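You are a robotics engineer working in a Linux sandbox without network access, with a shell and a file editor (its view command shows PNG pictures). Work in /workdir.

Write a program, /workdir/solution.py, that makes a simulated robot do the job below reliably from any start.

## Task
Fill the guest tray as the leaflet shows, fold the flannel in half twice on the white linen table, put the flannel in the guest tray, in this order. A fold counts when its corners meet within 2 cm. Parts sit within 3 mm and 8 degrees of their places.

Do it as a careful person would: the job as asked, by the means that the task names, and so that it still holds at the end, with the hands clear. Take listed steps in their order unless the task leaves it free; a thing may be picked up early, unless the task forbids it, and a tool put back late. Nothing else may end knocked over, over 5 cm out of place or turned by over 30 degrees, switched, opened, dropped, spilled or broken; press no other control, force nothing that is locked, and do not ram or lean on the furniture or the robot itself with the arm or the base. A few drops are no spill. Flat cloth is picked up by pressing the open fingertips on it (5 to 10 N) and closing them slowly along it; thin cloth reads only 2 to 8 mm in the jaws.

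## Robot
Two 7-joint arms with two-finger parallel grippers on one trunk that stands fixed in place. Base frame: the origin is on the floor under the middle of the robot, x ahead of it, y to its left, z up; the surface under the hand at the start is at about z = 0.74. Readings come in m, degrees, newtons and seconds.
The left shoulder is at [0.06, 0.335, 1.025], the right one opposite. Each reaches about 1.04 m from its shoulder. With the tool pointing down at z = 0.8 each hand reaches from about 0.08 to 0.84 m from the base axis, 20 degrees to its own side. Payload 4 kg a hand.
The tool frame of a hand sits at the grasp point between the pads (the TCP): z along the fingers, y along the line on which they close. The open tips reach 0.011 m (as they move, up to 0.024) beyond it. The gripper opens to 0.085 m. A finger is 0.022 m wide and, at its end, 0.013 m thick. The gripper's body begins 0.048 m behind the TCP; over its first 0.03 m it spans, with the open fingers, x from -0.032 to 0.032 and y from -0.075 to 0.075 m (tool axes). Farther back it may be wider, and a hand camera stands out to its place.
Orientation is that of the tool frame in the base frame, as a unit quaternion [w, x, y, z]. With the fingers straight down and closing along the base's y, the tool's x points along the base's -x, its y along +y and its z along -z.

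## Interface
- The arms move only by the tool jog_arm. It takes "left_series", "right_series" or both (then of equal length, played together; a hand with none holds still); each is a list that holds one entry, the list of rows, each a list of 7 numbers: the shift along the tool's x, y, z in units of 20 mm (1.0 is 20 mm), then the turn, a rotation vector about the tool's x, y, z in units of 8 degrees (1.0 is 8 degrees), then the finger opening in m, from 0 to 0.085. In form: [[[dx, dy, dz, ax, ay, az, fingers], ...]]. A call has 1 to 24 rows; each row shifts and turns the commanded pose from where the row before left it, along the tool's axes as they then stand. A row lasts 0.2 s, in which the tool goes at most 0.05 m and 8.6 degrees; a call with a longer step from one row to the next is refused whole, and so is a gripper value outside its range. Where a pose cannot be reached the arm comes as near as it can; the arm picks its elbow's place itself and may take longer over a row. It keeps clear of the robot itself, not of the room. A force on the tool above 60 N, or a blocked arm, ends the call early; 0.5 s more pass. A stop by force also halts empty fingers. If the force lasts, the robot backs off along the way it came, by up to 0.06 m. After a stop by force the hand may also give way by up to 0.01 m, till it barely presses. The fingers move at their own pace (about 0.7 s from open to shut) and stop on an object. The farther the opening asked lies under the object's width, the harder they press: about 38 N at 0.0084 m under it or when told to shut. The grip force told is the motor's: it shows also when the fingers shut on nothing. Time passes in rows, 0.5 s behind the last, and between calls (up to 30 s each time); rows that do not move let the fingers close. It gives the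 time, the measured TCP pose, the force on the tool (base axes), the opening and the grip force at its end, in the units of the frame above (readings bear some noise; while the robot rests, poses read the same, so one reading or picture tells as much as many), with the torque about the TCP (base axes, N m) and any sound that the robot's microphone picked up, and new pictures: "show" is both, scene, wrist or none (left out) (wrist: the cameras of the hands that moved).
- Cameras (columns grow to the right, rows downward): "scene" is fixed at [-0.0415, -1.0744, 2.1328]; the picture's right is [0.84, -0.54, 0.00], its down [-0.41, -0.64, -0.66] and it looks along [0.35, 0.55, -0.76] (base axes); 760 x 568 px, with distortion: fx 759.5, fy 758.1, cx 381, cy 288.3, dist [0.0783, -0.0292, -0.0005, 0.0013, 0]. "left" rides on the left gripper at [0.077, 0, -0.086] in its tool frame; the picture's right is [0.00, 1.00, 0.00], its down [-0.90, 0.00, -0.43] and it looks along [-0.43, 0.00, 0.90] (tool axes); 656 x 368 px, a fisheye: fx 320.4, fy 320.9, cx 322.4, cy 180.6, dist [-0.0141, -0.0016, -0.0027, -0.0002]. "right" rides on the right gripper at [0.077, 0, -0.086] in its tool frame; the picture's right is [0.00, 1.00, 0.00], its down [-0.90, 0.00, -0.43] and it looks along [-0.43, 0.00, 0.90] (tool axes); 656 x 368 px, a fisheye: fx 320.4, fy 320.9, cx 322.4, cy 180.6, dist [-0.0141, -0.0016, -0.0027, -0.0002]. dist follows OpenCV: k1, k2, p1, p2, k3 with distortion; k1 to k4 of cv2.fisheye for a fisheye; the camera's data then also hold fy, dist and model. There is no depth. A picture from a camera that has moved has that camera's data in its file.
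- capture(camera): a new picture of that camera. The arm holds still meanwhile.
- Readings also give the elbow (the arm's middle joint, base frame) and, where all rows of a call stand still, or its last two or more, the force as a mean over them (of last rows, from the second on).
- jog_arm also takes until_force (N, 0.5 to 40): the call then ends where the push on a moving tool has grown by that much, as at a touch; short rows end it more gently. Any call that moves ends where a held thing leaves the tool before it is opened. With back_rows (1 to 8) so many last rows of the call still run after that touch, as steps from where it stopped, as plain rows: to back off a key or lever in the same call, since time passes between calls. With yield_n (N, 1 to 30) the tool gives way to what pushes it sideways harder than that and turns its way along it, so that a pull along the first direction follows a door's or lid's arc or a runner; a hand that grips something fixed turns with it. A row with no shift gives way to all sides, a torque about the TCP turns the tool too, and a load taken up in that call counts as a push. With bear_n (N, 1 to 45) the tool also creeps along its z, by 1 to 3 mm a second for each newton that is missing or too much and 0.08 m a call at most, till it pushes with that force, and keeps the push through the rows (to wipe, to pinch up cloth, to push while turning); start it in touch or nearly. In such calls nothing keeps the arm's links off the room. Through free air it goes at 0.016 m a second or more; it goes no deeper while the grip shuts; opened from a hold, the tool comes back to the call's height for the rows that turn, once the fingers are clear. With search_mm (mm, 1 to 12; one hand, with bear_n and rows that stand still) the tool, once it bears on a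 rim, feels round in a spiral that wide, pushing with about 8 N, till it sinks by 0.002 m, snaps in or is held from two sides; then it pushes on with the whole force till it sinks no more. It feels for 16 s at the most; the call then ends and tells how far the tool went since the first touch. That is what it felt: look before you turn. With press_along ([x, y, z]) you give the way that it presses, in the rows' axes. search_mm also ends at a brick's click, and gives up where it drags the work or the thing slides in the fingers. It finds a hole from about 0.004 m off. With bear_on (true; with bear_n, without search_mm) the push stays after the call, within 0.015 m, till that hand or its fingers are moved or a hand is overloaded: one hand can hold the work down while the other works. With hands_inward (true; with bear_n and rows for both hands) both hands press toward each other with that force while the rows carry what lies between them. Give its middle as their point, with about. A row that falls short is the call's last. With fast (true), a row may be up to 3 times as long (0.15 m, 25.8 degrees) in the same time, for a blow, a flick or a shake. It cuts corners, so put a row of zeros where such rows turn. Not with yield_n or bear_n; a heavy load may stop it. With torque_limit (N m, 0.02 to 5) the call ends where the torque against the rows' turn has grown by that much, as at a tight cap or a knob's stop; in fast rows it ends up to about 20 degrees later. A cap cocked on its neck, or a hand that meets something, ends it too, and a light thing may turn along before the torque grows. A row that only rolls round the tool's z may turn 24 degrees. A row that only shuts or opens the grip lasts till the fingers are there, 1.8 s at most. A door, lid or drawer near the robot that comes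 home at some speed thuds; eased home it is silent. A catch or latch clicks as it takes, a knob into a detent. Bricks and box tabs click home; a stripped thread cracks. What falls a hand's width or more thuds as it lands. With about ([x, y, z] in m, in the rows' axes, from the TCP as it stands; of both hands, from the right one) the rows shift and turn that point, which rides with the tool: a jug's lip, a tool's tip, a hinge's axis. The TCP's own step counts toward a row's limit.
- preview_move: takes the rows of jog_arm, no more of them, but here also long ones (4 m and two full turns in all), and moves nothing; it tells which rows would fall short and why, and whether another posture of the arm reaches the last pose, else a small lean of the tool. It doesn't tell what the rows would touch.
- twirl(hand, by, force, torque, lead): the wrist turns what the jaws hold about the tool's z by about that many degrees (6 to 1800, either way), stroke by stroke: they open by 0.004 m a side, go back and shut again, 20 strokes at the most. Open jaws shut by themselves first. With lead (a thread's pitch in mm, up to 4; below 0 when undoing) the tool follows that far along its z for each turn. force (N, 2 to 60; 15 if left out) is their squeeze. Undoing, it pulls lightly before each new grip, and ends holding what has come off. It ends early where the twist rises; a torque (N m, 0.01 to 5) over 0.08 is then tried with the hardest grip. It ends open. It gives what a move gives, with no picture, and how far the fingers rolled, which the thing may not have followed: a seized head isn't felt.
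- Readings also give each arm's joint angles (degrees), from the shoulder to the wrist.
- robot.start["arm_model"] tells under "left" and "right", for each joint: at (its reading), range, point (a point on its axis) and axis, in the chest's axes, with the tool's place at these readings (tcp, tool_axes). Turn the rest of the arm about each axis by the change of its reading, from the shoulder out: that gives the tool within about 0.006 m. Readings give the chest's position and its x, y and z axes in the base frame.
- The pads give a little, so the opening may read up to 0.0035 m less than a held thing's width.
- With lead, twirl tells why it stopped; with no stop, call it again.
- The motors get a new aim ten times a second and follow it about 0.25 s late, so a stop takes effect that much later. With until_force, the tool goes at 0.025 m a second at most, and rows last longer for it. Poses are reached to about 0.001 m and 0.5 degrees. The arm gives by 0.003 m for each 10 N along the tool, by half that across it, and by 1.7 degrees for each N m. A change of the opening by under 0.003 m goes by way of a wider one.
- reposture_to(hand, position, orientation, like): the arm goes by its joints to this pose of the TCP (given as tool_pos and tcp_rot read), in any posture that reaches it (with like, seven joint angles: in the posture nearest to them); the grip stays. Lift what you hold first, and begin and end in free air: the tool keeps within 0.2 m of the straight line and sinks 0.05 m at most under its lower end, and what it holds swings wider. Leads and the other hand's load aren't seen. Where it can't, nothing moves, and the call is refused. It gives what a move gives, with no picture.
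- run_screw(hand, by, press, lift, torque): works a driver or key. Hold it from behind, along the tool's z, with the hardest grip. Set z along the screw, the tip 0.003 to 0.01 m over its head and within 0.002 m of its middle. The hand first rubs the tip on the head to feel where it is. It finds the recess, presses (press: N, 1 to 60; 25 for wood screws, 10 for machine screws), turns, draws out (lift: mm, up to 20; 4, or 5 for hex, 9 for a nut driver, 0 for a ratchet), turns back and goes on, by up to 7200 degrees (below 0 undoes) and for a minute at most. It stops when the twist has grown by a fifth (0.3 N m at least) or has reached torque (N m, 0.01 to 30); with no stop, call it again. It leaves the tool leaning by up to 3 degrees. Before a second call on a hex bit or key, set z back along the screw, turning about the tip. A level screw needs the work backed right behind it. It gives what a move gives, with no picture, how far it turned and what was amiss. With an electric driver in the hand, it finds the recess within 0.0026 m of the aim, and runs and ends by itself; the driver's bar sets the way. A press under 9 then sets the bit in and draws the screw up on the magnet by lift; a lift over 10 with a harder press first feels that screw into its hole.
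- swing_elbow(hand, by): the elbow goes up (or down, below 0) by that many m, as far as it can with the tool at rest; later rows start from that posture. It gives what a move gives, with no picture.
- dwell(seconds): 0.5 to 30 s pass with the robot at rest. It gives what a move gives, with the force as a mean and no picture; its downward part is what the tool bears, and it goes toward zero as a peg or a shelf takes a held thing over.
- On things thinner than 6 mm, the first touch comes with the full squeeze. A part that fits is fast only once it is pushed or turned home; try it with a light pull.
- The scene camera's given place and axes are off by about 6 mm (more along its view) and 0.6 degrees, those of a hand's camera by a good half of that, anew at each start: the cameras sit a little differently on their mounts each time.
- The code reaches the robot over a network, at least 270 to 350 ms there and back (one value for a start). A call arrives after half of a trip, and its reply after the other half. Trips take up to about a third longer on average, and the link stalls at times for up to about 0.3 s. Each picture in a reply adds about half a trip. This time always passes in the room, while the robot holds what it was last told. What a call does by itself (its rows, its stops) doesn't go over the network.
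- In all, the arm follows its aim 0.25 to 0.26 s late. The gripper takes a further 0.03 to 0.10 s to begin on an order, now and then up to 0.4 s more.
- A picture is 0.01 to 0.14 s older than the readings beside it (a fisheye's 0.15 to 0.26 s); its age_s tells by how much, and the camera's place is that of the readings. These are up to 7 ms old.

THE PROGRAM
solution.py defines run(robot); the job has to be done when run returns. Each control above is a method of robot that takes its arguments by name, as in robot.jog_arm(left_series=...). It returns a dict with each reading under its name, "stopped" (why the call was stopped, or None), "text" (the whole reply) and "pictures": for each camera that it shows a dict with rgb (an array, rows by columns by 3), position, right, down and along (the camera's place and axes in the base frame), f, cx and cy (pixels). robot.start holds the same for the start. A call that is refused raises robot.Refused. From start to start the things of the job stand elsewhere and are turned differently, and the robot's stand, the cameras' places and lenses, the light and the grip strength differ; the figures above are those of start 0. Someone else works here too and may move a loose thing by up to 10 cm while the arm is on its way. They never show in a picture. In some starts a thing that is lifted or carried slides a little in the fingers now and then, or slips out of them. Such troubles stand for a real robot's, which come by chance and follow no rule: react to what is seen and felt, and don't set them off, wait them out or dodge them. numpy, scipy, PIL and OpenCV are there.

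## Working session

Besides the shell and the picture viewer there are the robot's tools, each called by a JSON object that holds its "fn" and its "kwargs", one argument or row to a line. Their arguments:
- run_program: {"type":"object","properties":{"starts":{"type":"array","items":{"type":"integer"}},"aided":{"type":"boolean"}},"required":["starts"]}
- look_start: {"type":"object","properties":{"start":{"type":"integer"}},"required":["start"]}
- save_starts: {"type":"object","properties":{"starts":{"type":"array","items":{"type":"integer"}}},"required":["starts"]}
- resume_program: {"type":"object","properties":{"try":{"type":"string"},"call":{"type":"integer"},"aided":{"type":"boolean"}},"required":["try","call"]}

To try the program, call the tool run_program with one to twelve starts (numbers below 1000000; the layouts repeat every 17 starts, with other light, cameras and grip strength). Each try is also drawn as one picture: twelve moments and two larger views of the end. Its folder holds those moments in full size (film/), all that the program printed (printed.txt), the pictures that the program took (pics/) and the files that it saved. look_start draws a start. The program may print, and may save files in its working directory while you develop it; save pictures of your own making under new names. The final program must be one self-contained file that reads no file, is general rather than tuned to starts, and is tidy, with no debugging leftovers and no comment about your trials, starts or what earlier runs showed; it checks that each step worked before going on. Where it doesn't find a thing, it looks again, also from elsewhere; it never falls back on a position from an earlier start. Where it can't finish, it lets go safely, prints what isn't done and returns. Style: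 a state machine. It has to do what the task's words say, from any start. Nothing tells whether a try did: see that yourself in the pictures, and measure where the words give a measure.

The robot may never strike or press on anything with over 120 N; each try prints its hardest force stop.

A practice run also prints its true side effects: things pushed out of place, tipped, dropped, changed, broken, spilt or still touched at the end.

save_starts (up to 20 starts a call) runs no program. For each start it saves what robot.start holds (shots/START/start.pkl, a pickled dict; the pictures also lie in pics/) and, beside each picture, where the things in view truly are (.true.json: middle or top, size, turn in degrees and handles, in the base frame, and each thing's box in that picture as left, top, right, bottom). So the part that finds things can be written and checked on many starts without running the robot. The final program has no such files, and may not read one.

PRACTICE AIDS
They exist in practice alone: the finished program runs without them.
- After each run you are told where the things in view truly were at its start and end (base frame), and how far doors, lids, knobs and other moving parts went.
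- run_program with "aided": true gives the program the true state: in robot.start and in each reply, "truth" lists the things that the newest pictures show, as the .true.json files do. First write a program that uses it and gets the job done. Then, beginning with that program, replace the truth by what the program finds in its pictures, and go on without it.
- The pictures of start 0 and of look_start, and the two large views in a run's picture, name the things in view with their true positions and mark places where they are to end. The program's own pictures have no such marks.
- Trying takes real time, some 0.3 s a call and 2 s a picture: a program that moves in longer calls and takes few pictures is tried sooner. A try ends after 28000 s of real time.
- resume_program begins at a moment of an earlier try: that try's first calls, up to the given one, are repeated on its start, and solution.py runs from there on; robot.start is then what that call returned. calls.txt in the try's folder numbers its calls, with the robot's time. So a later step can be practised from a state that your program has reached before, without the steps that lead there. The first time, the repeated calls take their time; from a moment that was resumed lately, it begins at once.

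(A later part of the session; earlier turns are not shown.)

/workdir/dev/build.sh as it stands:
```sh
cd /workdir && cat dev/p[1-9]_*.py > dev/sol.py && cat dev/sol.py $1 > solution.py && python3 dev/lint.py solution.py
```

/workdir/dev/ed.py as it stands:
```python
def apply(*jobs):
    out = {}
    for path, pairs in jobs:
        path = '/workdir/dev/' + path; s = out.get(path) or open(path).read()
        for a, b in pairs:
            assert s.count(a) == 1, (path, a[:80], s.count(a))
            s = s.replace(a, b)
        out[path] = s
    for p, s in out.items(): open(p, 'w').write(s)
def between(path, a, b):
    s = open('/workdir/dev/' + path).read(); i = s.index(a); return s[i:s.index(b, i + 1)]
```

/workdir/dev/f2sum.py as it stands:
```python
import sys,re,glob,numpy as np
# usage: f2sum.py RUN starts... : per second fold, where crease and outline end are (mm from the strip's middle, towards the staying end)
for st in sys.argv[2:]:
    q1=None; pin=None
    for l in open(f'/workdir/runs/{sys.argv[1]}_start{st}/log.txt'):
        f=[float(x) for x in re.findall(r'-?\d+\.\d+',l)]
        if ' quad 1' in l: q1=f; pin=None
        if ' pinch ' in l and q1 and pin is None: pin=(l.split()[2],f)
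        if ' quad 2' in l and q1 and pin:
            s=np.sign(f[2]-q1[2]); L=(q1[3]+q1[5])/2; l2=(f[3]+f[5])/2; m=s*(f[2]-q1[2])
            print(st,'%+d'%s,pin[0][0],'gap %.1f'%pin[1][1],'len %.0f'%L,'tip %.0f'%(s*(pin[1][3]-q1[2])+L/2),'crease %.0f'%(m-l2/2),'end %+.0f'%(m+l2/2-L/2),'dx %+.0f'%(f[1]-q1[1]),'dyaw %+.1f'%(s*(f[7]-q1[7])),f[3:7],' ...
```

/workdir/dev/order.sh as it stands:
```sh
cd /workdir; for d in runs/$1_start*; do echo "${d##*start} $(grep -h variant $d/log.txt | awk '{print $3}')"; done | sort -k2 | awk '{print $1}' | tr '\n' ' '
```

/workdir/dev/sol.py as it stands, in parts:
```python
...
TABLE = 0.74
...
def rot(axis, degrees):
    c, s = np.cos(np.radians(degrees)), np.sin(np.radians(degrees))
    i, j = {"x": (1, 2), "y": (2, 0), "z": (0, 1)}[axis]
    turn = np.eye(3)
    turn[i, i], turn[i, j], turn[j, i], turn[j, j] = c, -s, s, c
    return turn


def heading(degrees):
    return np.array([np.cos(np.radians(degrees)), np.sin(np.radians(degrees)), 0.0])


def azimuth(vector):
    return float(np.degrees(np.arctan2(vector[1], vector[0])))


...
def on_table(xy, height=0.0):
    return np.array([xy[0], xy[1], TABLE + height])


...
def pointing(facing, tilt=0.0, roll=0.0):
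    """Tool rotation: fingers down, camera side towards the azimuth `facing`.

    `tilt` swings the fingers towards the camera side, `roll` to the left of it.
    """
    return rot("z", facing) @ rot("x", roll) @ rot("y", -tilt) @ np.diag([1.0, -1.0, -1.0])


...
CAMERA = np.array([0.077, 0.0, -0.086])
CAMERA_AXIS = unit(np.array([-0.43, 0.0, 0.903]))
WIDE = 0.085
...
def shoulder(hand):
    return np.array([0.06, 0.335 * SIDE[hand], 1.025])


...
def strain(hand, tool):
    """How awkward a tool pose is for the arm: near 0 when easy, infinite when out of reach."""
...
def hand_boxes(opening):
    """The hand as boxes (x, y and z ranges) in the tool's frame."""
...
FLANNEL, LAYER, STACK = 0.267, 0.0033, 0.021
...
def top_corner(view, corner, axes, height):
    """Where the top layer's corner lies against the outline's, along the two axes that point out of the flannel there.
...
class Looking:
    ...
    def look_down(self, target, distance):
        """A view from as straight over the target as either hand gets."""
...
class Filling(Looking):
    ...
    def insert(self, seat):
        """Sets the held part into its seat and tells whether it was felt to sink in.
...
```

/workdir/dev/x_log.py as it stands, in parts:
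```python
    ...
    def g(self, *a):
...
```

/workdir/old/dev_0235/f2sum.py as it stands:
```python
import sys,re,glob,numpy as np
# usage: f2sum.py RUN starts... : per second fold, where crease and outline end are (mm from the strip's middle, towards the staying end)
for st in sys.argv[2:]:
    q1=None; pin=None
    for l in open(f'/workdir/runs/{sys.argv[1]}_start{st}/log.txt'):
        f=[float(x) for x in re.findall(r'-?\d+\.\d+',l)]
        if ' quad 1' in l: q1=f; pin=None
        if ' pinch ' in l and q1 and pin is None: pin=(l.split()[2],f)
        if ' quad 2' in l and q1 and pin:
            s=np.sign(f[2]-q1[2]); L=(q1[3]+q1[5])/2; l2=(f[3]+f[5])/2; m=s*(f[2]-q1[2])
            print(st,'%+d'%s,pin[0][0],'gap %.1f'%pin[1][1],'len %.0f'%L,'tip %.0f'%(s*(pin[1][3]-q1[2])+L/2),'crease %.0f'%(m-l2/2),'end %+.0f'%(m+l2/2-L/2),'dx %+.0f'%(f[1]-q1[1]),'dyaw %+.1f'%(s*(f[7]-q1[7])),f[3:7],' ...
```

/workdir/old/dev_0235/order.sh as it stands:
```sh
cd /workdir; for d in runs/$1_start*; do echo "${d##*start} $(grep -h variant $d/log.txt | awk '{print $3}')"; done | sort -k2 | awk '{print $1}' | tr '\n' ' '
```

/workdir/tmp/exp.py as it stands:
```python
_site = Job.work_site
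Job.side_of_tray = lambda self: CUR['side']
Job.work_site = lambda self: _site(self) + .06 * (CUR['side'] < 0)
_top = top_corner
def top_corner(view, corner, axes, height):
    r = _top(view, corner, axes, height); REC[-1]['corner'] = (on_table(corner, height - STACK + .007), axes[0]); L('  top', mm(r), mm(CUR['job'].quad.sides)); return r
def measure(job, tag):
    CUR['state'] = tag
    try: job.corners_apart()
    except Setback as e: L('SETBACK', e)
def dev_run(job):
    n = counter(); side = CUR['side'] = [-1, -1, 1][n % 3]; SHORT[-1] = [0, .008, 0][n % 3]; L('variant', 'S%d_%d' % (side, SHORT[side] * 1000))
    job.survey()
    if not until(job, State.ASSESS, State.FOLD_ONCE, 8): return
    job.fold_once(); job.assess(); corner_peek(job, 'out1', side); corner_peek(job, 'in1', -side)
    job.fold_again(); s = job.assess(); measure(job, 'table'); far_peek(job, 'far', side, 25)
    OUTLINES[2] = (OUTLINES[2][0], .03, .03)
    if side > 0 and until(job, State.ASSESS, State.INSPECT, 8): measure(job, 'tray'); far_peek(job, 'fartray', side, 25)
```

```bash
cd /workdir && cat > tmp/e.py <<'E'
import sys; sys.path.insert(0,'dev')
from ed import *
apply(('p3_view.py', [
('''def gaze(target, facing, distance, slant=0.0):
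    """The tool pose whose camera looks at `target`; `slant` swings the look towards `facing`."""
    R = pointing(facing, np.degrees(np.arcsin(-CAMERA_AXIS[0])) + slant)''','''def gaze(target, facing, distance, slant=0.0, roll=0.0):
    """The tool pose whose camera looks at `target`; `slant` swings the look towards `facing`, `roll` to the left of that."""
    R = pointing(facing, np.degrees(np.arcsin(-CAMERA_AXIS[0])) + slant, roll)''')]),
('p8_job.py', [
('''    def look_down(self, target, distance):
        """A view from as straight over the target as either hand gets."""''','''    def look_down(self, target, distance, swing=(0.0, 0.0)):
        """A view from as straight over the target as either hand gets, or with the look swung by so many degrees to x and y."""'''),
('''            return gaze(target, azimuth(target - shoulder(hand)) + turn, distance, slant)
''','''            facing = azimuth(target - shoulder(hand)) + turn
            ahead, left = swing @ rot("z", facing)[:2, :2]
            return gaze(target, facing, distance, slant + ahead, left)
''')]),
('p9_flannel.py', [
(between('p9_flannel.py','        options = {(hand, turn): gaze(on_table(corner + 0.075','        return along, across'),
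'''        view, = self.look_down(on_table(corner - 0.02 * (out + far), floor + STACK), 0.25, -20 * out - 12 * far)
        along, across = top_corner(view, corner, (out, far), floor + STACK)
''')]))
E
python3 tmp/e.py; grep -n -A12 'def corners_apart' dev/p9_flannel.py; sh dev/build.sh "dev/x_log.py dev/x_try.py tmp/exp.py"; cat > tmp/t73.py <<'E'
import sys; sys.path.insert(0,'dev')
from sol import *
class F(Looking):
    def __init__(s): pass
    def park(s,h): pass
    def look_from(s,g): return g
for side in (1,-1):
  for x in (.55,.65,.78,.85):
    o=[]
    for y in (-.1,.1,.3,.5):
      for yaw in (-26,26):
        out=heading(90*side+yaw)[:2]; far=heading(yaw)[:2]; T=on_table((x,side*y),.021)
        (h,g),=F().look_down(T,.25,-20*out-12*far).items(); d=g(CAMERA)-T
        low=min(g(np.array(list(product(*b))))[:,2].min() for b in hand_boxes(WIDE))-TABLE
        o.append('%s%.1f %d/%d h%d'%(h[0],strain(h,g),d[:2]@out*1000,d[:2]@far*1000,low*1000))
    print(side,x,' | '.join(o))
E
python3 tmp/t73.py
```

```text
55:    def corners_apart(self):
56-        """How far the corners of the flannel, folded twice, lie apart, going by a look from beyond its open end."""
57-        crease, ends = self.strip_ends()
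58-        out, corner = unit(ends - crease), self.quad.corners[3 if self.side > 0 else 2]
59-        far, floor = -self.side * leftward(out), TRAY_FLOOR * self.scene.over_tray(on_table(self.quad.centre))
60-        view, = self.look_down(on_table(corner - 0.02 * (out + far), floor + STACK), 0.25, -20 * out - 12 * far)
61-        along, across = top_corner(view, corner, (out, far), floor + STACK)
62-        return along, across
63-
64-    def assess(self):
65-        """Picks the step that the flannel's shape and place call for."""
66-        self.see_flannel()
67-        self.quad = Quad(self.scene.flannel)
1 0.55 r0.0 84/51 h147 | r0.0 83/51 h123 | l0.0 83/51 h124 | r0.0 83/52 h130 | l0.0 83/52 h133 | l0.1 84/50 h113 | l0.0 84/51 h144 | l0.0 83/51 h120
1 0.65 r0.0 84/51 h145 | r0.0 83/51 h122 | l0.0 83/52 h125 | l0.0 84/51 h117 | l0.0 83/52 h134 | l0.0 84/50 h113 | l0.0 83/52 h142 | l0.0 84/51 h119
1 0.78 l0.1 89/8 h117 | r0.0 83/51 h120 | l0.0 79/9 h124 | l0.0 85/50 h110 | l0.0 68/12 h133 | l0.0 84/51 h113 | l0.0 58/18 h141 | l0.0 84/51 h118
1 0.85 r0.0 28/-11 h139 | l0.0 85/49 h109 | l0.0 71/-33 h119 | l0.0 85/50 h111 | l0.9 68/12 h133 | l0.0 84/51 h114 | l0.0 33/-16 h137 | l0.0 95/9 h112
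-1 0.55 l0.0 83/51 h123 | l0.0 84/51 h147 | l0.0 83/52 h130 | r0.0 83/51 h124 | r0.1 84/50 h113 | r0.0 83/52 h133 | r0.0 83/51 h120 | r0.0 84/51 h144
-1 0.65 l0.0 83/51 h122 | l0.0 84/51 h145 | r0.0 84/51 h117 | r0.0 83/52 h125 | r0.0 84/50 h113 | r0.0 83/52 h134 | r0.0 84/51 h119 | r0.0 83/52 h142
-1 0.78 l0.0 83/51 h120 | r0.1 89/8 h117 | r0.0 85/50 h110 | r0.0 79/9 h124 | r0.0 84/51 h113 | r0.0 68/12 h133 | r0.0 84/51 h118 | r0.0 58/18 h141
-1 0.85 r0.0 85/49 h109 | l0.0 28/-11 h139 | r0.0 85/50 h111 | r0.0 71/-33 h119 | r0.0 84/51 h114 | r0.9 68/12 h133 | r0.0 95/9 h112 | r0.0 33/-16 h137
```

```bash
cd /workdir && sed -i 's/floor + STACK), 0.25, -20/floor + STACK), 0.26, -20/' dev/p9_flannel.py && echo 0 > tmp/variant.txt && sh dev/build.sh "dev/x_log.py dev/x_try.py tmp/exp.py" && python3 -c "import ast;ast.parse(open('solution.py').read())" && python3 dev/lint.py solution.py
```

```text
(no output)
```

{"fn": "run_program", "kwargs": {
  "starts": [238,242,243,246,248,249,250,252,255,259,260,263],
  "aided": true
}}

```text
start 238: the program ran to its end; ended at 184 s after 51 calls; force stops 0; side effects: none; picture: runs/062_start238/film.png
truly, at the start (base frame, m): guest tray middle [0.603, -0.04, 0.754], turned -71.0 degrees; guest soap dish middle [0.428, -0.256, 0.753], turned -95.0 degrees; guest soap middle [0.385, -0.364, 0.751], turned -47.0 degrees; rinsing tumbler middle [0.707, -0.283, 0.783], turned -47.0 degrees; cotton pad jar middle [0.825, -0.258, 0.763], turned 97.0 degrees; jar lid middle [0.529, -0.511, 0.755], turned -13.0 degrees; small shampoo bottle middle [0.563, -0.401, 0.78], turned -155.0 degrees; small conditioner bottle middle [0.699, -0.464, 0.78], turned 71.0 degrees; small lotion bottle middle [0.456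, -0.4, 0.78], turned 4.0 degrees; flannel middle [0.632, 0.219, 0.758]; white linen table top [0.685, 0.05, 0.74], turned 90.0 degrees; guest tray top [0.527, -0.065, 0.746], turned -71.0 degrees; guest tray leaflet middle [0.929, 0.05, 0.873], turned -90.0 degrees
truly, at the end (base frame, m): guest tray middle [0.603, -0.04, 0.754], turned -71.0 degrees; guest soap dish middle [0.428, -0.256, 0.753], turned -95.0 degrees; guest soap middle [0.385, -0.364, 0.751], turned -47.0 degrees; rinsing tumbler middle [0.707, -0.283, 0.783], turned -47.0 degrees; cotton pad jar middle [0.825, -0.258, 0.763], turned 97.0 degrees; jar lid middle [0.529, -0.511, 0.755], turned -13.0 degrees; small shampoo bottle middle [0.563, -0.401, 0.78], turned -155.0 degrees; small conditioner bottle middle [0.699, -0.464, 0.78], turned 71.0 degrees; small lotion bottle middle [0.456, -0.4, 0.78], turned 4.0 degrees; flannel middle [0.609, 0.272, 0.753]; white linen table top [0.685, 0.05, 0.74], turned 90.0 degrees; guest tray top [0.527, -0.065, 0.746], turned -71.0 degrees; guest tray leaflet middle [0.929, 0.05, 0.873], turned -90.0 degrees

start 242: the program ran to its end; ended at 186 s after 50 calls; force stops 0; side effects: none; picture: runs/062_start242/film.png
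truly, at the start (base frame, m): guest tray middle [0.714, -0.116, 0.754], turned -78.0 degrees; guest soap dish middle [0.639, -0.347, 0.753], turned -90.0 degrees; guest soap middle [0.591, -0.477, 0.751], turned 9.0 degrees; rinsing tumbler middle [0.775, -0.464, 0.783], turned 20.0 degrees; cotton pad jar middle [0.554, -0.359, 0.763], turned 18.0 degrees; jar lid middle [0.79, -0.34, 0.755], turned -149.0 degrees; small shampoo bottle middle [0.48, -0.493, 0.78], turned 140.0 degrees; small conditioner bottle middle [0.686, -0.477, 0.78], turned 81.0 degrees; small lotion bottle middle [0.619, -0.568, 0.78], turned 48.0 degrees; flannel middle [0.611, 0.119, 0.755]; white linen table top [0.785, -0.05, 0.74], turned 90.0 degrees; guest tray top [0.635, -0.133, 0.746], turned -78.0 degrees
truly, at the end (base frame, m): guest tray middle [0.714, -0.116, 0.754], turned -78.0 degrees; guest soap dish middle [0.639, -0.347, 0.753], turned -90.0 degrees; guest soap middle [0.591, -0.477, 0.751], turned 9.0 degrees; rinsing tumbler middle [0.775, -0.464, 0.783], turned 20.0 degrees; cotton pad jar middle [0.554, -0.359, 0.763], turned 18.0 degrees; jar lid middle [0.79, -0.34, 0.755], turned -149.0 degrees; small shampoo bottle middle [0.48, -0.493, 0.78], turned 140.0 degrees; small conditioner bottle middle [0.686, -0.477, 0.78], turned 81.0 degrees; small lotion bottle middle [0.619, -0.568, 0.78], turned 48.0 degrees; flannel middle [0.692, 0.182, 0.752]; white linen table top [0.785, -0.05, 0.74], turned 90.0 degrees; guest tray top [0.635, -0.133, 0.746], turned -78.0 degrees

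start 243: the program ran to its end; ended at 175 s after 48 calls; force stops 0; side effects: none; picture: runs/062_start243/film.png
truly, at the start (base frame, m): guest tray middle [0.614, -0.087, 0.754], turned 75.0 degrees; guest soap dish middle [0.475, -0.342, 0.753], turned -18.0 degrees; guest soap middle [0.604, -0.548, 0.751], turned -155.0 degrees; rinsing tumbler middle [0.92, -0.328, 0.783], turned -111.0 degrees; cotton pad jar middle [0.573, -0.343, 0.763], turned 11.0 degrees; jar lid middle [0.742, -0.427, 0.755], turned -160.0 degrees; small shampoo bottle middle [0.798, -0.353, 0.78], turned -140.0 degrees; small conditioner bottle middle [0.646, -0.363, 0.78], turned 55.0 degrees; small lotion bottle middle [0.583, -0.422, 0.78], turned 169.0 degrees; flannel middle [0.592, 0.209, 0.755]; white linen table top [0.735, 0.0, 0.74], turned 90.0 degrees; guest tray top [0.692, -0.107, 0.746], turned 75.0 degrees
truly, at the end (base frame, m): guest tray middle [0.614, -0.087, 0.754], turned 75.0 degrees; guest soap dish middle [0.475, -0.342, 0.753], turned -18.0 degrees; guest soap middle [0.604, -0.548, 0.751], turned -155.0 degrees; rinsing tumbler middle [0.92, -0.328, 0.783], turned -111.0 degrees; cotton pad jar middle [0.573, -0.343, 0.763], turned 11.0 degrees; jar lid middle [0.742, -0.427, 0.755], turned -160.0 degrees; small shampoo bottle middle [0.798, -0.353, 0.78], turned -140.0 degrees; small conditioner bottle middle [0.646, -0.363, 0.78], turned 55.0 degrees; small lotion bottle middle [0.583, -0.422, 0.78], turned 169.0 degrees; flannel middle [0.655, 0.236, 0.752]; white linen table top [0.735, 0.0, 0.74], turned 90.0 degrees; guest tray top [0.692, -0.107, 0.746], turned 75.0 degrees; guest tray leaflet middle [0.949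, 0.046, 0.873], turned -95.0 degrees

start 246: the program ran to its end; ended at 271 s after 81 calls; force stops 0; side effects: none; picture: runs/062_start246/film.png
truly, at the start (base frame, m): guest tray middle [0.605, -0.125, 0.754], turned -72.0 degrees; guest soap dish middle [0.546, -0.337, 0.753], turned -160.0 degrees; guest soap middle [0.424, -0.413, 0.751], turned -66.0 degrees; rinsing tumbler middle [0.533, -0.446, 0.783], turned 99.0 degrees; cotton pad jar middle [0.412, -0.559, 0.763], turned 98.0 degrees; jar lid middle [0.834, -0.325, 0.755], turned -29.0 degrees; small shampoo bottle middle [0.353, -0.473, 0.78], turned 103.0 degrees; small conditioner bottle middle [0.667, -0.425, 0.78], turned 94.0 degrees; small lotion bottle middle [0.4, -0.347, 0.78], turned -89.0 degrees; flannel middle [0.503, 0.083, 0.757]; white linen table top [0.685, -0.05, 0.74], turned 90.0 degrees; guest tray top [0.527, -0.149, 0.746], turned -72.0 degrees
truly, at the end (base frame, m): guest tray middle [0.605, -0.125, 0.754], turned -72.0 degrees; guest soap dish middle [0.546, -0.337, 0.753], turned -160.0 degrees; guest soap middle [0.424, -0.413, 0.751], turned -66.0 degrees; rinsing tumbler middle [0.533, -0.446, 0.783], turned 99.0 degrees; cotton pad jar middle [0.412, -0.559, 0.763], turned 98.0 degrees; jar lid middle [0.834, -0.325, 0.755], turned -29.0 degrees; small shampoo bottle middle [0.353, -0.473, 0.78], turned 103.0 degrees; small conditioner bottle middle [0.667, -0.425, 0.78], turned 94.0 degrees; small lotion bottle middle [0.4, -0.347, 0.78], turned -89.0 degrees; flannel middle [0.531, -0.151, 0.758]; white linen table top [0.685, -0.05, 0.74], turned 90.0 degrees; guest tray top [0.527, -0.149, 0.746], turned -72.0 degrees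; guest tray leaflet middle [0.928, -0.029, 0.873], turned -90.0 degrees

start 248: the program ran to its end; ended at 281 s after 81 calls; force stops 0; side effects: none; picture: runs/062_start248/film.png
truly, at the start (base frame, m): guest tray middle [0.61, -0.04, 0.754], turned -89.0 degrees; guest soap dish middle [0.522, -0.211, 0.753], turned 70.0 degrees; guest soap middle [0.509, -0.37, 0.751], turned -166.0 degrees; rinsing tumbler middle [0.867, -0.32, 0.783], turned -167.0 degrees; cotton pad jar middle [0.567, -0.453, 0.763], turned -130.0 degrees; jar lid middle [0.689, -0.235, 0.755], turned -103.0 degrees; small shampoo bottle middle [0.772, -0.32, 0.78], turned 60.0 degrees; small conditioner bottle middle [0.581, -0.354, 0.78], turned 81.0 degrees; small lotion bottle middle [0.764, -0.406, 0.78], turned -88.0 degrees; flannel middle [0.645, 0.327, 0.756]; white linen table top [0.735, 0.1, 0.74], turned 90.0 degrees; guest tray top [0.529, -0.042, 0.746], turned -89.0 degrees
truly, at the end (base frame, m): guest tray middle [0.61, -0.04, 0.754], turned -89.0 degrees; guest soap dish middle [0.522, -0.211, 0.753], turned 70.0 degrees; guest soap middle [0.509, -0.37, 0.751], turned -166.0 degrees; rinsing tumbler middle [0.867, -0.32, 0.783], turned -167.0 degrees; cotton pad jar middle [0.567, -0.453, 0.763], turned -130.0 degrees; jar lid middle [0.689, -0.235, 0.755], turned -103.0 degrees; small shampoo bottle middle [0.772, -0.32, 0.78], turned 60.0 degrees; small conditioner bottle middle [0.581, -0.354, 0.78], turned 81.0 degrees; small lotion bottle middle [0.764, -0.406, 0.78], turned -88.0 degrees; flannel middle [0.532, -0.052, 0.759]; white linen table top [0.735, 0.1, 0.74], turned 90.0 degrees; guest tray top [0.529, -0.042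, 0.746], turned -89.0 degrees; guest tray leaflet middle [0.942, 0.031, 0.873], turned -99.0 degrees

start 249: the program ran to its end; ended at 261 s after 75 calls; force stops 0; side effects: none; picture: runs/062_start249/film.png
truly, at the start (base frame, m): guest tray middle [0.601, -0.127, 0.754], turned 86.0 degrees; guest soap dish middle [0.485, -0.381, 0.753], turned -88.0 degrees; guest soap middle [0.536, -0.505, 0.751], turned -166.0 degrees; rinsing tumbler middle [0.736, -0.518, 0.783], turned -176.0 degrees; cotton pad jar middle [0.683, -0.379, 0.763], turned -163.0 degrees; jar lid middle [0.631, -0.511, 0.755], turned 3.0 degrees; small shampoo bottle middle [0.426, -0.59, 0.78], turned 120.0 degrees; small conditioner bottle middle [0.564, -0.391, 0.78], turned -174.0 degrees; small lotion bottle middle [0.471, -0.463, 0.78], turned 19.0 degrees; flannel middle [0.568, 0.195, 0.756]; white linen table top [0.735, -0.05, 0.74], turned 90.0 degrees; guest tray top [0.682, -0.133, 0.746], turned 86.0 degrees
truly, at the end (base frame, m): guest tray middle [0.601, -0.127, 0.754], turned 86.0 degrees; guest soap dish middle [0.485, -0.381, 0.753], turned -88.0 degrees; guest soap middle [0.536, -0.505, 0.751], turned -166.0 degrees; rinsing tumbler middle [0.736, -0.518, 0.783], turned -176.0 degrees; cotton pad jar middle [0.683, -0.379, 0.763], turned -163.0 degrees; jar lid middle [0.631, -0.511, 0.755], turned 3.0 degrees; small shampoo bottle middle [0.426, -0.59, 0.78], turned 120.0 degrees; small conditioner bottle middle [0.564, -0.391, 0.78], turned -174.0 degrees; small lotion bottle middle [0.471, -0.463, 0.78], turned 19.0 degrees; flannel middle [0.68, -0.14, 0.759]; white linen table top [0.735, -0.05, 0.74], turned 90.0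 degrees; guest tray top [0.682, -0.133, 0.746], turned 86.0 degrees; guest tray leaflet middle [0.911, -0.112, 0.873], turned -91.0 degrees

start 250: the program ran to its end; ended at 183 s after 51 calls; force stops 0; side effects: none; picture: runs/062_start250/film.png
truly, at the start (base frame, m): guest tray middle [0.568, -0.06, 0.754], turned -103.0 degrees; guest soap dish middle [0.398, -0.266, 0.753], turned -120.0 degrees; guest soap middle [0.602, -0.375, 0.751], turned -165.0 degrees; rinsing tumbler middle [0.758, -0.337, 0.783], turned 121.0 degrees; cotton pad jar middle [0.669, -0.453, 0.763], turned 61.0 degrees; jar lid middle [0.521, -0.305, 0.755], turned 18.0 degrees; small shampoo bottle middle [0.382, -0.377, 0.78], turned 162.0 degrees; small conditioner bottle middle [0.594, -0.232, 0.78], turned -31.0 degrees; small lotion bottle middle [0.631, -0.302, 0.78], turned -94.0 degrees; flannel middle [0.569, 0.277, 0.757]; white linen table top [0.685, 0.05, 0.74], turned 90.0 degrees; guest tray top [0.489, -0.043, 0.746], turned -103.0 degrees
truly, at the end (base frame, m): guest tray middle [0.568, -0.06, 0.754], turned -103.0 degrees; guest soap dish middle [0.398, -0.266, 0.753], turned -120.0 degrees; guest soap middle [0.602, -0.375, 0.751], turned -165.0 degrees; rinsing tumbler middle [0.758, -0.337, 0.783], turned 121.0 degrees; cotton pad jar middle [0.669, -0.453, 0.763], turned 61.0 degrees; jar lid middle [0.521, -0.305, 0.755], turned 18.0 degrees; small shampoo bottle middle [0.382, -0.377, 0.78], turned 162.0 degrees; small conditioner bottle middle [0.594, -0.232, 0.78], turned -31.0 degrees; small lotion bottle middle [0.631, -0.302, 0.78], turned -94.0 degrees; flannel middle [0.605, 0.244, 0.753]; white linen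 table top [0.685, 0.05, 0.74], turned 90.0 degrees; guest tray top [0.489, -0.043, 0.746], turned -103.0 degrees; guest tray leaflet middle [0.908, -0.036, 0.873], turned -88.0 degrees

start 252: the program ran to its end; ended at 218 s after 68 calls; force stops 0; side effects: none; picture: runs/062_start252/film.png
truly, at the start (base frame, m): guest tray middle [0.588, -0.033, 0.754], turned -90.0 degrees; guest soap dish middle [0.39, -0.198, 0.753], turned -8.0 degrees; guest soap middle [0.428, -0.448, 0.751], turned -154.0 degrees; rinsing tumbler middle [0.63, -0.338, 0.783], turned -85.0 degrees; cotton pad jar middle [0.748, -0.402, 0.763], turned 24.0 degrees; jar lid middle [0.48, -0.204, 0.755], turned -6.0 degrees; small shampoo bottle middle [0.627, -0.259, 0.78], turned 81.0 degrees; small conditioner bottle middle [0.528, -0.364, 0.78], turned 97.0 degrees; small lotion bottle middle [0.412, -0.337, 0.78], turned -82.0 degrees; flannel middle [0.63, 0.277, 0.755]; white linen table top [0.685, 0.05, 0.74], turned 90.0 degrees; guest tray top [0.507, -0.034, 0.746], turned -90.0 degrees; guest tray leaflet middle [0.911, 0.155, 0.873], turned -91.0 degrees
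truly, at the end (base frame, m): guest tray middle [0.588, -0.033, 0.754], turned -90.0 degrees; guest soap dish middle [0.39, -0.198, 0.753], turned -8.0 degrees; guest soap middle [0.428, -0.448, 0.751], turned -154.0 degrees; rinsing tumbler middle [0.63, -0.338, 0.783], turned -85.0 degrees; cotton pad jar middle [0.748, -0.402, 0.763], turned 24.0 degrees; jar lid middle [0.48, -0.204, 0.755], turned -6.0 degrees; small shampoo bottle middle [0.627, -0.259, 0.78], turned 81.0 degrees; small conditioner bottle middle [0.528, -0.364, 0.78], turned 97.0 degrees; small lotion bottle middle [0.412, -0.337, 0.78], turned -82.0 degrees; flannel middle [0.598, 0.233, 0.753]; white linen table top [0.685, 0.05, 0.74], turned 90.0 degrees; guest tray top [0.507, -0.034, 0.746], turned -90.0 degrees; guest tray leaflet middle [0.911, 0.155, 0.873], turned -91.0 degrees

start 255: the program ran to its end; ended at 182 s after 51 calls; force stops 0; side effects: none; picture: runs/062_start255/film.png
truly, at the start (base frame, m): guest tray middle [0.603, -0.04, 0.754], turned -71.0 degrees; guest soap dish middle [0.428, -0.256, 0.753], turned -95.0 degrees; guest soap middle [0.385, -0.364, 0.751], turned -47.0 degrees; rinsing tumbler middle [0.707, -0.283, 0.783], turned -47.0 degrees; cotton pad jar middle [0.825, -0.258, 0.763], turned 97.0 degrees; jar lid middle [0.529, -0.511, 0.755], turned -13.0 degrees; small shampoo bottle middle [0.563, -0.401, 0.78], turned -155.0 degrees; small conditioner bottle middle [0.699, -0.464, 0.78], turned 71.0 degrees; small lotion bottle middle [0.456, -0.4, 0.78], turned 4.0 degrees; flannel middle [0.632, 0.219, 0.758]; white linen table top [0.685, 0.05, 0.74], turned 90.0 degrees; guest tray top [0.527, -0.065,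 0.746], turned -71.0 degrees; guest tray leaflet middle [0.929, 0.05, 0.873], turned -90.0 degrees
truly, at the end (base frame, m): guest tray middle [0.603, -0.04, 0.754], turned -71.0 degrees; guest soap dish middle [0.428, -0.256, 0.753], turned -95.0 degrees; guest soap middle [0.385, -0.364, 0.751], turned -47.0 degrees; rinsing tumbler middle [0.707, -0.283, 0.783], turned -47.0 degrees; cotton pad jar middle [0.825, -0.258, 0.763], turned 97.0 degrees; jar lid middle [0.529, -0.511, 0.755], turned -13.0 degrees; small shampoo bottle middle [0.563, -0.401, 0.78], turned -155.0 degrees; small conditioner bottle middle [0.699, -0.464, 0.78], turned 71.0 degrees; small lotion bottle middle [0.456, -0.4, 0.78], turned 4.0 degrees; flannel middle [0.611, 0.274, 0.752]; white linen table top [0.685, 0.05, 0.74], turned 90.0 degrees; guest tray top [0.527, -0.065, 0.746], turned -71.0 degrees; guest tray leaflet middle [0.929, 0.05, 0.873], turned -90.0 degrees

start 259: the program ran to its end; ended at 177 s after 49 calls; force stops 0; side effects: none; picture: runs/062_start259/film.png
truly, at the start (base frame, m): guest tray middle [0.714, -0.116, 0.754], turned -78.0 degrees; guest soap dish middle [0.639, -0.347, 0.753], turned -90.0 degrees; guest soap middle [0.591, -0.477, 0.751], turned 9.0 degrees; rinsing tumbler middle [0.775, -0.464, 0.783], turned 20.0 degrees; cotton pad jar middle [0.554, -0.359, 0.763], turned 18.0 degrees; jar lid middle [0.79, -0.34, 0.755], turned -149.0 degrees; small shampoo bottle middle [0.48, -0.493, 0.78], turned 140.0 degrees; small conditioner bottle middle [0.686, -0.477, 0.78], turned 81.0 degrees; small lotion bottle middle [0.619, -0.568, 0.78], turned 48.0 degrees; flannel middle [0.611, 0.119, 0.755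]; white linen table top [0.785, -0.05, 0.74], turned 90.0 degrees; guest tray top [0.635, -0.133, 0.746], turned -78.0 degrees
truly, at the end (base frame, m): guest tray middle [0.714, -0.116, 0.754], turned -78.0 degrees; guest soap dish middle [0.639, -0.347, 0.753], turned -90.0 degrees; guest soap middle [0.591, -0.477, 0.751], turned 9.0 degrees; rinsing tumbler middle [0.775, -0.464, 0.783], turned 20.0 degrees; cotton pad jar middle [0.554, -0.359, 0.763], turned 18.0 degrees; jar lid middle [0.79, -0.34, 0.755], turned -149.0 degrees; small shampoo bottle middle [0.48, -0.493, 0.78], turned 140.0 degrees; small conditioner bottle middle [0.686, -0.477, 0.78], turned 81.0 degrees; small lotion bottle middle [0.619, -0.568, 0.78], turned 48.0 degrees; flannel middle [0.687, 0.193, 0.754]; white linen table top [0.785, -0.05, 0.74], turned 90.0 degrees; guest tray top [0.635, -0.133, 0.746], turned -78.0 degrees; guest tray leaflet middle [1.023, -0.041, 0.873], turned -90.0 degrees

start 260: the program ran to its end; ended at 175 s after 48 calls; force stops 0; side effects: none; picture: runs/062_start260/film.png
truly, at the start (base frame, m): guest tray middle [0.614, -0.087, 0.754], turned 75.0 degrees; guest soap dish middle [0.475, -0.342, 0.753], turned -18.0 degrees; guest soap middle [0.604, -0.548, 0.751], turned -155.0 degrees; rinsing tumbler middle [0.92, -0.328, 0.783], turned -111.0 degrees; cotton pad jar middle [0.573, -0.343, 0.763], turned 11.0 degrees; jar lid middle [0.742, -0.427, 0.755], turned -160.0 degrees; small shampoo bottle middle [0.798, -0.353, 0.78], turned -140.0 degrees; small conditioner bottle middle [0.646, -0.363, 0.78], turned 55.0 degrees; small lotion bottle middle [0.583, -0.422, 0.78], turned 169.0 degrees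; flannel middle [0.592, 0.209, 0.755]; white linen table top [0.735, 0.0, 0.74], turned 90.0 degrees; guest tray top [0.692, -0.107, 0.746], turned 75.0 degrees
truly, at the end (base frame, m): guest tray middle [0.614, -0.087, 0.754], turned 75.0 degrees; guest soap dish middle [0.475, -0.342, 0.753], turned -18.0 degrees; guest soap middle [0.604, -0.548, 0.751], turned -155.0 degrees; rinsing tumbler middle [0.92, -0.328, 0.783], turned -111.0 degrees; cotton pad jar middle [0.573, -0.343, 0.763], turned 11.0 degrees; jar lid middle [0.742, -0.427, 0.755], turned -160.0 degrees; small shampoo bottle middle [0.798, -0.353, 0.78], turned -140.0 degrees; small conditioner bottle middle [0.646, -0.363, 0.78], turned 55.0 degrees; small lotion bottle middle [0.583, -0.422, 0.78], turned 169.0 degrees; flannel middle [0.636, 0.239, 0.753]; white linen table top [0.735, 0.0, 0.74], turned 90.0 degrees; guest tray top [0.692, -0.107, 0.746], turned 75.0 degrees; guest tray leaflet middle [0.949, 0.046, 0.873], turned -95.0 degrees

start 263: the program ran to its end; ended at 273 s after 81 calls; force stops 0; side effects: none; picture: runs/062_start263/film.png
truly, at the start (base frame, m): guest tray middle [0.605, -0.124, 0.754], turned -72.0 degrees; guest soap dish middle [0.546, -0.336, 0.753], turned -160.0 degrees; guest soap middle [0.424, -0.413, 0.751], turned -66.0 degrees; rinsing tumbler middle [0.533, -0.446, 0.783], turned 99.0 degrees; cotton pad jar middle [0.413, -0.558, 0.763], turned 98.0 degrees; jar lid middle [0.834, -0.325, 0.755], turned -29.0 degrees; small shampoo bottle middle [0.353, -0.473, 0.78], turned 103.0 degrees; small conditioner bottle middle [0.667, -0.425, 0.78], turned 94.0 degrees; small lotion bottle middle [0.4, -0.347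, 0.78], turned -89.0 degrees; flannel middle [0.503, 0.083, 0.757]; white linen table top [0.685, -0.05, 0.74], turned 90.0 degrees; guest tray top [0.528, -0.149, 0.746], turned -72.0 degrees
truly, at the end (base frame, m): guest tray middle [0.605, -0.124, 0.754], turned -72.0 degrees; guest soap dish middle [0.546, -0.336, 0.753], turned -160.0 degrees; guest soap middle [0.424, -0.413, 0.751], turned -66.0 degrees; rinsing tumbler middle [0.533, -0.446, 0.783], turned 99.0 degrees; cotton pad jar middle [0.413, -0.558, 0.763], turned 98.0 degrees; jar lid middle [0.834, -0.325, 0.755], turned -29.0 degrees; small shampoo bottle middle [0.353, -0.473, 0.78], turned 103.0 degrees; small conditioner bottle middle [0.667, -0.425, 0.78], turned 94.0 degrees; small lotion bottle middle [0.4, -0.347, 0.78], turned -89.0 degrees; flannel middle [0.539, -0.164, 0.76]; white linen table top [0.685, -0.05, 0.74], turned 90.0 degrees; guest tray top [0.528, -0.149, 0.746], turned -72.0 degrees; guest tray leaflet middle [0.928, -0.029, 0.873], turned -90.0 degrees
```

```bash
cd /workdir; S=$(sh dev/order.sh 062); python3 dev/f2sum.py 062 $S; for s in $S; do echo $s $(grep -E 'variant| top |SETBACK' runs/062_start$s/log.txt | cut -c8-); done; cd dev; python3 face_show.py 062 4 far $S
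```

```text
242 -1 l gap 12.3 len 271 tip 52 crease 4 end +8 dx -3 dyaw -3.7 [134.4, 136.4, 145.4, 131.9] x 692 y 257
250 -1 l gap 11.4 len 267 tip 52 crease 10 end +25 dx +6 dyaw -1.3 [145.2, 137.5, 151.9, 132.9] x 597 y 324
255 -1 l gap 11.9 len 270 tip 52 crease 1 end +6 dx -1 dyaw -2.6 [136.2, 133.4, 144.6, 134.5] x 611 y 348
260 -1 l gap 17.6 len 263 tip 53 crease 7 end +28 dx -6 dyaw -1.4 [144.2, 142.2, 159.4, 136.3] x 642 y 318
238 -1 l gap 10.3 len 271 tip 52 crease 4 end +14 dx -2 dyaw -5.9 [140.8, 131.5, 150.9, 132.8] x 609 y 347
243 -1 l gap 9.6 len 269 tip 52 crease -3 end +1 dx -3 dyaw +1.1 [132.6, 139.1, 144.2, 134.1] x 654 y 306
252 -1 l gap 8.4 len 268 tip 54 crease -11 end -2 dx +12 dyaw -1.1 [137.7, 138.9, 147.1, 140.3] x 584 y 292
259 -1 l gap 8.5 len 268 tip 51 crease -9 end +0 dx -2 dyaw +0.5 [138.3, 135.9, 148.2, 137.9] x 685 y 255
246 +1 l gap 8.6 len 267 tip 53 crease -2 end +6 dx +3 dyaw -3.4 [134.0, 134.6, 149.8, 136.2] x 592 y 216
248 +1 l gap 9.3 len 264 tip 55 crease 0 end +10 dx -8 dyaw -0.3 [136.3, 133.2, 145.7, 138.3] x 637 y 255
249 +1 l gap 8.5 len 271 tip 52 crease -14 end -14 dx +4 dyaw -0.8 [133.6, 134.7, 137.4, 134.4] x 660 y 188
263 +1 l gap 13.6 len 268 tip 51 crease 5 end +15 dx +4 dyaw -0.1 [135.0, 135.9, 150.9, 136.1] x 591 y 213
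242 variant S-1_0 top [-39.5 -4.5] [134.4 136.4 145.4 131.9]
250 variant S-1_0 top [-17.0 -2.0] [145.2 137.5 151.9 132.9]
255 variant S-1_0 top [-12.5 -6.5] [136.2 133.4 144.6 134.5]
260 variant S-1_0 top [-25.0 -3.0] [144.2 142.2 159.4 136.3]
238 variant S-1_8 top [-16.5 -8.0] [140.8 131.5 150.9 132.8]
243 variant S-1_8 top [-16.5 -13.5] [132.6 139.1 144.2 134.1]
252 variant S-1_8 SETBACK the fingers did not catch the flannel top [-14.5 -2.0] [137.7 138.9 147.1 140.3]
259 variant S-1_8 top [-10.5 -3.0] [138.3 135.9 148.2 137.9]
246 variant S1_0 top [-17.5 -9.0] [134.0 134.6 149.8 136.2] top [-23.0 -4.5] [137.8 133.0 149.9 137.8]
248 variant S1_0 top [-22.0 -7.5] [136.3 133.2 145.7 138.3] top [-20.0 -3.7] [139.1 136.1 147.0 138.2]
249 variant S1_0 top [-12.5 -21.7] [133.6 134.7 137.4 134.4] top [-26.5 -16.5] [135.9 134.2 153.2 141.1]
263 variant S1_0 top [-19.5 -7.5] [135.0 135.9 150.9 136.1] top [-17.0 -4.5] [140.6 136.5 150.1 138.3]
```

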